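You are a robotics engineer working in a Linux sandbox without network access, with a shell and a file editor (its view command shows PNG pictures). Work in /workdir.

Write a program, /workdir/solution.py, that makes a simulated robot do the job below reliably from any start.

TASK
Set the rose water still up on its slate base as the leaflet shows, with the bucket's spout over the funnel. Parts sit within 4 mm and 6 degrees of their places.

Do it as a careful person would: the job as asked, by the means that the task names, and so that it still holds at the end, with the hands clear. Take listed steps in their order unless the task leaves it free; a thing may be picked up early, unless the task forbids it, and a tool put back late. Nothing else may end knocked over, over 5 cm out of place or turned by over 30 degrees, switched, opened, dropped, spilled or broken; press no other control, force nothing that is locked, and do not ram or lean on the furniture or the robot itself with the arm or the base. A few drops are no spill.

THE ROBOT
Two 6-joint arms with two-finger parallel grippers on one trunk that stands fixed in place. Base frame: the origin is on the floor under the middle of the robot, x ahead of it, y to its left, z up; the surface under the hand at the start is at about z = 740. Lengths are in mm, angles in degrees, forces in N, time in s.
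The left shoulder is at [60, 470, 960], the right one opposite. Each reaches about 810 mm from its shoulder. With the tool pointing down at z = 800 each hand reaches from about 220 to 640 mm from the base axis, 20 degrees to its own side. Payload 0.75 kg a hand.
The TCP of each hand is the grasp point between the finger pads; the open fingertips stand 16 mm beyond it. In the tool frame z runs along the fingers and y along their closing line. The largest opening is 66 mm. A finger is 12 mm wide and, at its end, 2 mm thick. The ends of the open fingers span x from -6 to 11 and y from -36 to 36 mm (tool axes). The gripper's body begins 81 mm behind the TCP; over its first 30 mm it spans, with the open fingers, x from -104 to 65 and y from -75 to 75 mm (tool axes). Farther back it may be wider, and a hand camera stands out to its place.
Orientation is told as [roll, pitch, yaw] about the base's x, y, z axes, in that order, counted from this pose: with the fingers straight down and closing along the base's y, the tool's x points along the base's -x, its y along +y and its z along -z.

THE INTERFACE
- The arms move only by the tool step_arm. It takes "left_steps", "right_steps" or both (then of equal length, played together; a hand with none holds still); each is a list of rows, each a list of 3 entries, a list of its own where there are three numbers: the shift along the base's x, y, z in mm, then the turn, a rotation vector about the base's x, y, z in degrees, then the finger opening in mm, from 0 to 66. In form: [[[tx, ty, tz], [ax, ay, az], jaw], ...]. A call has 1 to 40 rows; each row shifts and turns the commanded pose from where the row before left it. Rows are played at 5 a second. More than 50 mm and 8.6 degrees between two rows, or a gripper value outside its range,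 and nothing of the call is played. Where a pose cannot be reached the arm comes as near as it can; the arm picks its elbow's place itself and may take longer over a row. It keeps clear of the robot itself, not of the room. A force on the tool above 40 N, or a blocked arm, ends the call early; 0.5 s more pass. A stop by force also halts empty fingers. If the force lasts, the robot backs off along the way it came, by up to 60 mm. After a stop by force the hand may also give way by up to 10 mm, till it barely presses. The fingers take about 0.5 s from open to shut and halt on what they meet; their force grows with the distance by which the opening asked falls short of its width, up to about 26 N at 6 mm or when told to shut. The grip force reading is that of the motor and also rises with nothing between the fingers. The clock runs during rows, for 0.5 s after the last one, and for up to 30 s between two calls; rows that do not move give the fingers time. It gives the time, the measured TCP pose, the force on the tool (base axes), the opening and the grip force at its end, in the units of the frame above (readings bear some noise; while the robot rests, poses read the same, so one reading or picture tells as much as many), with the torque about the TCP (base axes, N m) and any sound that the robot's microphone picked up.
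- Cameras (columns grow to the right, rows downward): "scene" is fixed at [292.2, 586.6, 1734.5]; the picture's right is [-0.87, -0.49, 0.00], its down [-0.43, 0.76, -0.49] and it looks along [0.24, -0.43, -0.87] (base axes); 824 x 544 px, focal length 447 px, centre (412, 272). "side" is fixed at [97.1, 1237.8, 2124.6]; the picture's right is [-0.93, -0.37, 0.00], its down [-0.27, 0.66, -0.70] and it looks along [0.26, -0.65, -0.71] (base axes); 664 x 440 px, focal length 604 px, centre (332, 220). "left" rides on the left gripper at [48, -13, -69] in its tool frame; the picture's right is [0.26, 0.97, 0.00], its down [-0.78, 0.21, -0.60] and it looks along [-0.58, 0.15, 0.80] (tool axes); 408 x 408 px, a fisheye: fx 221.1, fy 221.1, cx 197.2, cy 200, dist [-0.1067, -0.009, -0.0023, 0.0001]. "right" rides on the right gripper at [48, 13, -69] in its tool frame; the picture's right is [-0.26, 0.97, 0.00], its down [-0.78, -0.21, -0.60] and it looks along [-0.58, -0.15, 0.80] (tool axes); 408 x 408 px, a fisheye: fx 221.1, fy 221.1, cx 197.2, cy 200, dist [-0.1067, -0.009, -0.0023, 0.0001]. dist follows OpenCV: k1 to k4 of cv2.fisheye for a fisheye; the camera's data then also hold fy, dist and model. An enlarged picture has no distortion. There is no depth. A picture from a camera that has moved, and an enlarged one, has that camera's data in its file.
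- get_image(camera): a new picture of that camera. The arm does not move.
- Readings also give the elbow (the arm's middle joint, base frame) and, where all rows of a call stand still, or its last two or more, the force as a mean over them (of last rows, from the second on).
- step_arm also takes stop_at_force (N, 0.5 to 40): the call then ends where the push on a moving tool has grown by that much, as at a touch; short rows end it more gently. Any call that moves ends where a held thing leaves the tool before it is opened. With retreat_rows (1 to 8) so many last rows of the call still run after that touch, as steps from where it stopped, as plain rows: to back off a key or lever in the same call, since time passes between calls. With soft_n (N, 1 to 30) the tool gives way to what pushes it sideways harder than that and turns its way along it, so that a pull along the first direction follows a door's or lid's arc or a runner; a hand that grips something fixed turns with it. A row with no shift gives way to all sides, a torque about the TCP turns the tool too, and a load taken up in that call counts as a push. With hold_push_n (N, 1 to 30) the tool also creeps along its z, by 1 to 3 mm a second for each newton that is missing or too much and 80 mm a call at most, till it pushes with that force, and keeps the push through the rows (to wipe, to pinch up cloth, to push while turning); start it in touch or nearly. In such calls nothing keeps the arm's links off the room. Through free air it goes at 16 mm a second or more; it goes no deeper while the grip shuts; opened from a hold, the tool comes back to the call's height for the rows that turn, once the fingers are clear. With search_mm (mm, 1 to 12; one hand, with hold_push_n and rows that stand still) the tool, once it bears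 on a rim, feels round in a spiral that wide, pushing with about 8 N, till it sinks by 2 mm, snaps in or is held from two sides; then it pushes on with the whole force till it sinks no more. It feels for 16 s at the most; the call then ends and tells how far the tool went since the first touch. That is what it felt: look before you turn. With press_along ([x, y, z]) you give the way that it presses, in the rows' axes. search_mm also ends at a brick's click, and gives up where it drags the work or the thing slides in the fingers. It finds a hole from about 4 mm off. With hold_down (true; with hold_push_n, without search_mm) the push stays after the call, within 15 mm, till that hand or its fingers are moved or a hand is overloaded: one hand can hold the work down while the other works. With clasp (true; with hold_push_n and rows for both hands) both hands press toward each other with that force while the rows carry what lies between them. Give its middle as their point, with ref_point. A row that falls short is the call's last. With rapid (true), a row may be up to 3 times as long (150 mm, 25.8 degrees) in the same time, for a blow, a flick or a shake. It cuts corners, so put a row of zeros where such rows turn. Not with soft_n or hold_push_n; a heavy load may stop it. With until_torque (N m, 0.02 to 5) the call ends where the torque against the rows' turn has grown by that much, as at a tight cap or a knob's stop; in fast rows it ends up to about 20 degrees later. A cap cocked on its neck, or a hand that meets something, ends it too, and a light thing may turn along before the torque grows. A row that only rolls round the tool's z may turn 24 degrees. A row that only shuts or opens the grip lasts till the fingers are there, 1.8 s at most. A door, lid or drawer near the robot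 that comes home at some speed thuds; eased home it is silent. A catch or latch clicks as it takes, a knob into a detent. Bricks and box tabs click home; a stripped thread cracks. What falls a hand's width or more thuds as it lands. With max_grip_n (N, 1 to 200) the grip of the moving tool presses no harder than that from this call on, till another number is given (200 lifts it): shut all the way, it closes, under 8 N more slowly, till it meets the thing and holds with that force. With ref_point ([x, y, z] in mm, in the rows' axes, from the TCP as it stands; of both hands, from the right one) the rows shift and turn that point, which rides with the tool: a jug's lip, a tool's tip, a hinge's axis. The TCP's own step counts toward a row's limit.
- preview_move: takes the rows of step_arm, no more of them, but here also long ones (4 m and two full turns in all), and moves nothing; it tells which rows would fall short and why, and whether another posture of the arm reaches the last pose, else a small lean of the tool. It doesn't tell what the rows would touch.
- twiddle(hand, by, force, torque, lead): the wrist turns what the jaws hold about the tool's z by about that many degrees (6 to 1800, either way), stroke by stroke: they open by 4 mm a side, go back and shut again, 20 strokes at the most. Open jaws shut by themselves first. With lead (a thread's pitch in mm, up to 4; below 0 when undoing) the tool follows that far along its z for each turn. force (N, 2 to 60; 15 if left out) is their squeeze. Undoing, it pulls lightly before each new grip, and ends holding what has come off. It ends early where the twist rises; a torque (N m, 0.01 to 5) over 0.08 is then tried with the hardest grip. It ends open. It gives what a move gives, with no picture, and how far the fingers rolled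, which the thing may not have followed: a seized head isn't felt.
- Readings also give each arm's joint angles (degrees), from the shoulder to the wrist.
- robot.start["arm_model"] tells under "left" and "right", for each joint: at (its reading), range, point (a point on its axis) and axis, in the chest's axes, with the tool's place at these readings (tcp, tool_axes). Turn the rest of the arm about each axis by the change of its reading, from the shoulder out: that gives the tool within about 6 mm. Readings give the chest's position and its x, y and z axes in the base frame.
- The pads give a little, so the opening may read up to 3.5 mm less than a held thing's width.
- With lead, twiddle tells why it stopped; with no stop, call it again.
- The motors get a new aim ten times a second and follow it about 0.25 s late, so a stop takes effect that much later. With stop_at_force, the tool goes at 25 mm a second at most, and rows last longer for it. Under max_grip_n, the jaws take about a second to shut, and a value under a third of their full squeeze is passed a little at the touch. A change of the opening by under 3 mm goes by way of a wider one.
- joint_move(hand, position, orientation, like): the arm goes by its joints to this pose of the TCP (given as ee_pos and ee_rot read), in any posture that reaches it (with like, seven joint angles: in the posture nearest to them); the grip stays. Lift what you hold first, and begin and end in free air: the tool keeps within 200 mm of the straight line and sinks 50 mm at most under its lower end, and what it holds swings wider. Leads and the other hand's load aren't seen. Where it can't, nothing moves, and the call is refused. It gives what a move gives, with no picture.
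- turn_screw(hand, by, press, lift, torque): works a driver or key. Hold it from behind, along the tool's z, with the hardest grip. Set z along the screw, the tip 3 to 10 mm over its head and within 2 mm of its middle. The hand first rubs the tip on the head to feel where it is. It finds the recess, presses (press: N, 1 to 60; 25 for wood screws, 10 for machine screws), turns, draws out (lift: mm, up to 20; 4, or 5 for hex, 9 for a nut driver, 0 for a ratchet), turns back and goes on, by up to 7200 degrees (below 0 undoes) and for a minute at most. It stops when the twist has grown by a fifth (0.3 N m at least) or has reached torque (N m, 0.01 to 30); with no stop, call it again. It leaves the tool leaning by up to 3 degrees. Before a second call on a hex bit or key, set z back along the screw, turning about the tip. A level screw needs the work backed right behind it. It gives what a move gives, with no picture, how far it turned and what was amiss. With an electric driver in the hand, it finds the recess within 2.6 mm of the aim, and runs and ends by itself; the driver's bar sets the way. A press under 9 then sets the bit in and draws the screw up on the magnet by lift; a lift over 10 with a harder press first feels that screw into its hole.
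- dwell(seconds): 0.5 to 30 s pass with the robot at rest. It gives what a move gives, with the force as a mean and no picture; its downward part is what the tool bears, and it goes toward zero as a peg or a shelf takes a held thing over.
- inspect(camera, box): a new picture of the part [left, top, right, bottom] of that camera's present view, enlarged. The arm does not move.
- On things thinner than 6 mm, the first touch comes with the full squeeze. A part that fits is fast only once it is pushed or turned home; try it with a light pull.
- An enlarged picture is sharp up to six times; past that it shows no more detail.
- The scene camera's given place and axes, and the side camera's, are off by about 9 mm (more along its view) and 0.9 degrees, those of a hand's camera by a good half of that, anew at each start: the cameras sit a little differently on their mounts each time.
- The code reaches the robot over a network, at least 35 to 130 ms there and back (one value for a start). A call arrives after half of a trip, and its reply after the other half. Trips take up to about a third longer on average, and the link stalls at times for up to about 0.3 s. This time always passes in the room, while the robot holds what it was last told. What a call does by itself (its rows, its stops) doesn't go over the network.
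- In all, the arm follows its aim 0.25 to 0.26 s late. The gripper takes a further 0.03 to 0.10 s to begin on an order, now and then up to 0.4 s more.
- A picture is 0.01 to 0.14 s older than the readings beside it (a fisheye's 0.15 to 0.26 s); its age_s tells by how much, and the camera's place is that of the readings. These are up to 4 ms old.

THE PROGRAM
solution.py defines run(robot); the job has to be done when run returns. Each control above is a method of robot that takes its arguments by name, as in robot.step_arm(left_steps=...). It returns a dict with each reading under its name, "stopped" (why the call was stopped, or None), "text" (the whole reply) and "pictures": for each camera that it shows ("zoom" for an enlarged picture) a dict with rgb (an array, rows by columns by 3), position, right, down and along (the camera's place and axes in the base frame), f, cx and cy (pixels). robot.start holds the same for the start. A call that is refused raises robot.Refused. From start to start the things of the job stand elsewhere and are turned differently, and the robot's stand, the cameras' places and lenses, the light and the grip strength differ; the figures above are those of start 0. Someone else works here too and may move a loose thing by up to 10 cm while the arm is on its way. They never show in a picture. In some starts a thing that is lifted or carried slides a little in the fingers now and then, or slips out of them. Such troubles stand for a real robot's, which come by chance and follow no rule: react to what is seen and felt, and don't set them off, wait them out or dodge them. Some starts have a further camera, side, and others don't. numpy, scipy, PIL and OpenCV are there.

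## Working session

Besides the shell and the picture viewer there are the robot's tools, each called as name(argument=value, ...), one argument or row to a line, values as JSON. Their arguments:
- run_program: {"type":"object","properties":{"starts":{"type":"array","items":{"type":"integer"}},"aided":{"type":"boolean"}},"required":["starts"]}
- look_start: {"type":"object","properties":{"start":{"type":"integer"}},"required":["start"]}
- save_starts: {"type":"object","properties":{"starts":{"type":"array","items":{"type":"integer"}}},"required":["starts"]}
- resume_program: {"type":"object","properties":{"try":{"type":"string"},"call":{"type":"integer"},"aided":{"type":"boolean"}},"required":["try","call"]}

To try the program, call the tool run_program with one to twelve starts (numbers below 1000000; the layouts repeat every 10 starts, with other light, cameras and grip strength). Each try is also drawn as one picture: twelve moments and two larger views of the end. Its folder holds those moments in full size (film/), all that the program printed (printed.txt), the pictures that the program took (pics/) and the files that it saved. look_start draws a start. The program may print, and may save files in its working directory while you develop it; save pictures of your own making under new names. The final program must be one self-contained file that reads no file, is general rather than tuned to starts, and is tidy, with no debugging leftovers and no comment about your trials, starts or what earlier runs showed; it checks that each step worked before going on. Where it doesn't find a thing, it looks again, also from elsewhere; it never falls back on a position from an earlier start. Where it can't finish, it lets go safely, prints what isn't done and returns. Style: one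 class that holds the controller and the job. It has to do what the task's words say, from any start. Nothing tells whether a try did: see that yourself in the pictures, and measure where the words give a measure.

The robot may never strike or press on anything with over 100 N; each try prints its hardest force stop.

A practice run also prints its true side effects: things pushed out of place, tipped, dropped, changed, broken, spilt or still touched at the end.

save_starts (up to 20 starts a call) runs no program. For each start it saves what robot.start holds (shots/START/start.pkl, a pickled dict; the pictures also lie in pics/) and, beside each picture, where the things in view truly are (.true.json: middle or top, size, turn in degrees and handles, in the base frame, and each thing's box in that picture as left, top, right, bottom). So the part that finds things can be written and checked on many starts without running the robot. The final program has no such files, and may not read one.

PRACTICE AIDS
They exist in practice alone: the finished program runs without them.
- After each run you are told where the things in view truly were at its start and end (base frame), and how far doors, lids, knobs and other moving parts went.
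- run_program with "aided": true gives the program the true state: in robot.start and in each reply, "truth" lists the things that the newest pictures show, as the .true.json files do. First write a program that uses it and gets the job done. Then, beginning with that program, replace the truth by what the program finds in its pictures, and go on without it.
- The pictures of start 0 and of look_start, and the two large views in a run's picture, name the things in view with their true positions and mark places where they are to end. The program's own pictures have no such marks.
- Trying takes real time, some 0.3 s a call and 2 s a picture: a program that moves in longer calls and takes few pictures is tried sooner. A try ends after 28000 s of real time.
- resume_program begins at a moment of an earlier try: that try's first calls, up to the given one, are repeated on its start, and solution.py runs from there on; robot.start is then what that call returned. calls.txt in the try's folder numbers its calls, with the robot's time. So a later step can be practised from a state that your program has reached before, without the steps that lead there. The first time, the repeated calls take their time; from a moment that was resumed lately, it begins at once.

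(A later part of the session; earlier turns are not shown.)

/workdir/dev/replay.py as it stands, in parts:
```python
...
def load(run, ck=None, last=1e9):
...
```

```bash
cd /workdir; grep -l "lamp" shots/*/pics/*.true.json | head -20; python - <<'E'
import json,glob
seen={}
for f in sorted(glob.glob('/workdir/shots/*/pics/*.true.json')):
    for t in json.load(open(f))['things']:
        seen.setdefault(t['name'],[]).append((f.split('/')[3],f.split('_')[-1][:-10],t.get('centre'),t.get('size')))
for n,v in seen.items():
    print(n,len(v), v[:12] if not any(k in n for k in('slate','stand','pot','burner','wick','sieve','column','basket','dome','bottle','funnel','pillar','bucket','coil','pipe','board')) else '')
E
ls shots; ls runs/021_start108 runs/021_start108/film
```

```text
slate still base 80 
spirit burner 80 
brass wick holder 80 
black pot stand 80 
copper pot 80 
sieve plate 80 
copper column 80 
rose petal basket 80 
onion dome 80 
rose water bottle 80 
drip funnel 80 
wooden pillar 80 
cooling bucket 80 
cooling coil 80 
arched steam pipe 80 
boiler parts board 40 
cooler parts board 40 
0
1
10
11
12
13
14
15
16
17
18
19
2
3
4
5
6
7
8
9
runs/021_start108:
calls.txt
ck_basket.pkl
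ck_basket2.pkl
ck_bottle.pkl
ck_bottle2.pkl
ck_bucket.pkl
ck_bucket2.pkl
ck_burner.pkl
ck_coil.pkl
ck_coil2.pkl
ck_column.pkl
ck_dome.pkl
ck_funnel.pkl
ck_funnel2.pkl
ck_pillar.pkl
ck_pillar2.pkl
ck_pipe.pkl
ck_pot.pkl
ck_sieve.pkl
ck_stand.pkl
ck_wick.pkl
film
film.png
log.txt
ov
pics
printed.txt
rec.pkl
solution.py
start.pkl

runs/021_start108/film:
00_0s.png
01_39s.png
02_89s.png
03_143s.png
04_208s.png
05_294s.png
06_369s.png
07_521s.png
08_717s.png
09_888s.png
10_1040s.png
11_1161s.png
```

View /workdir/runs/021_start108/film.png

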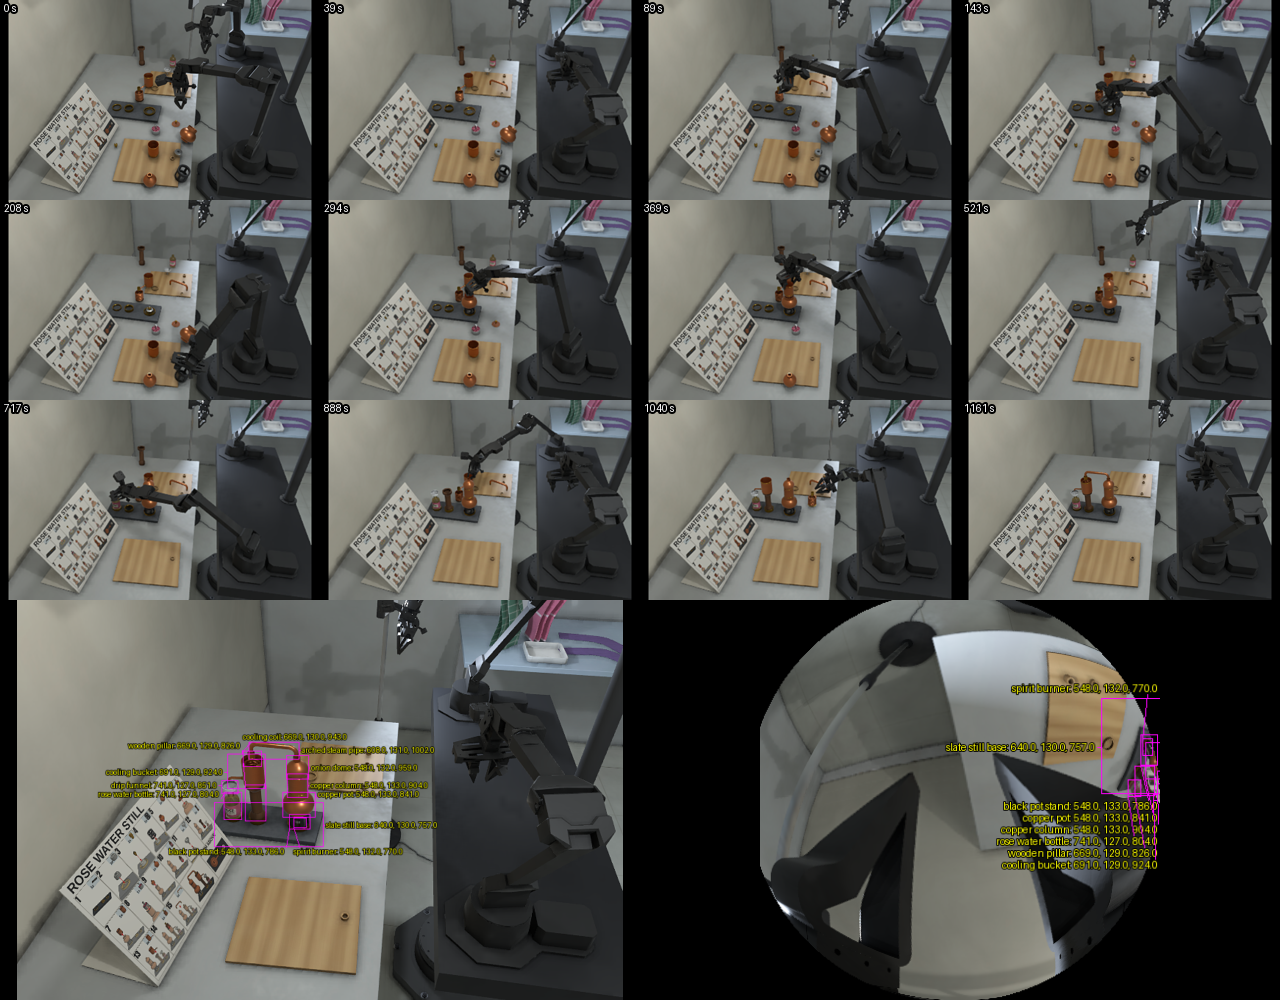

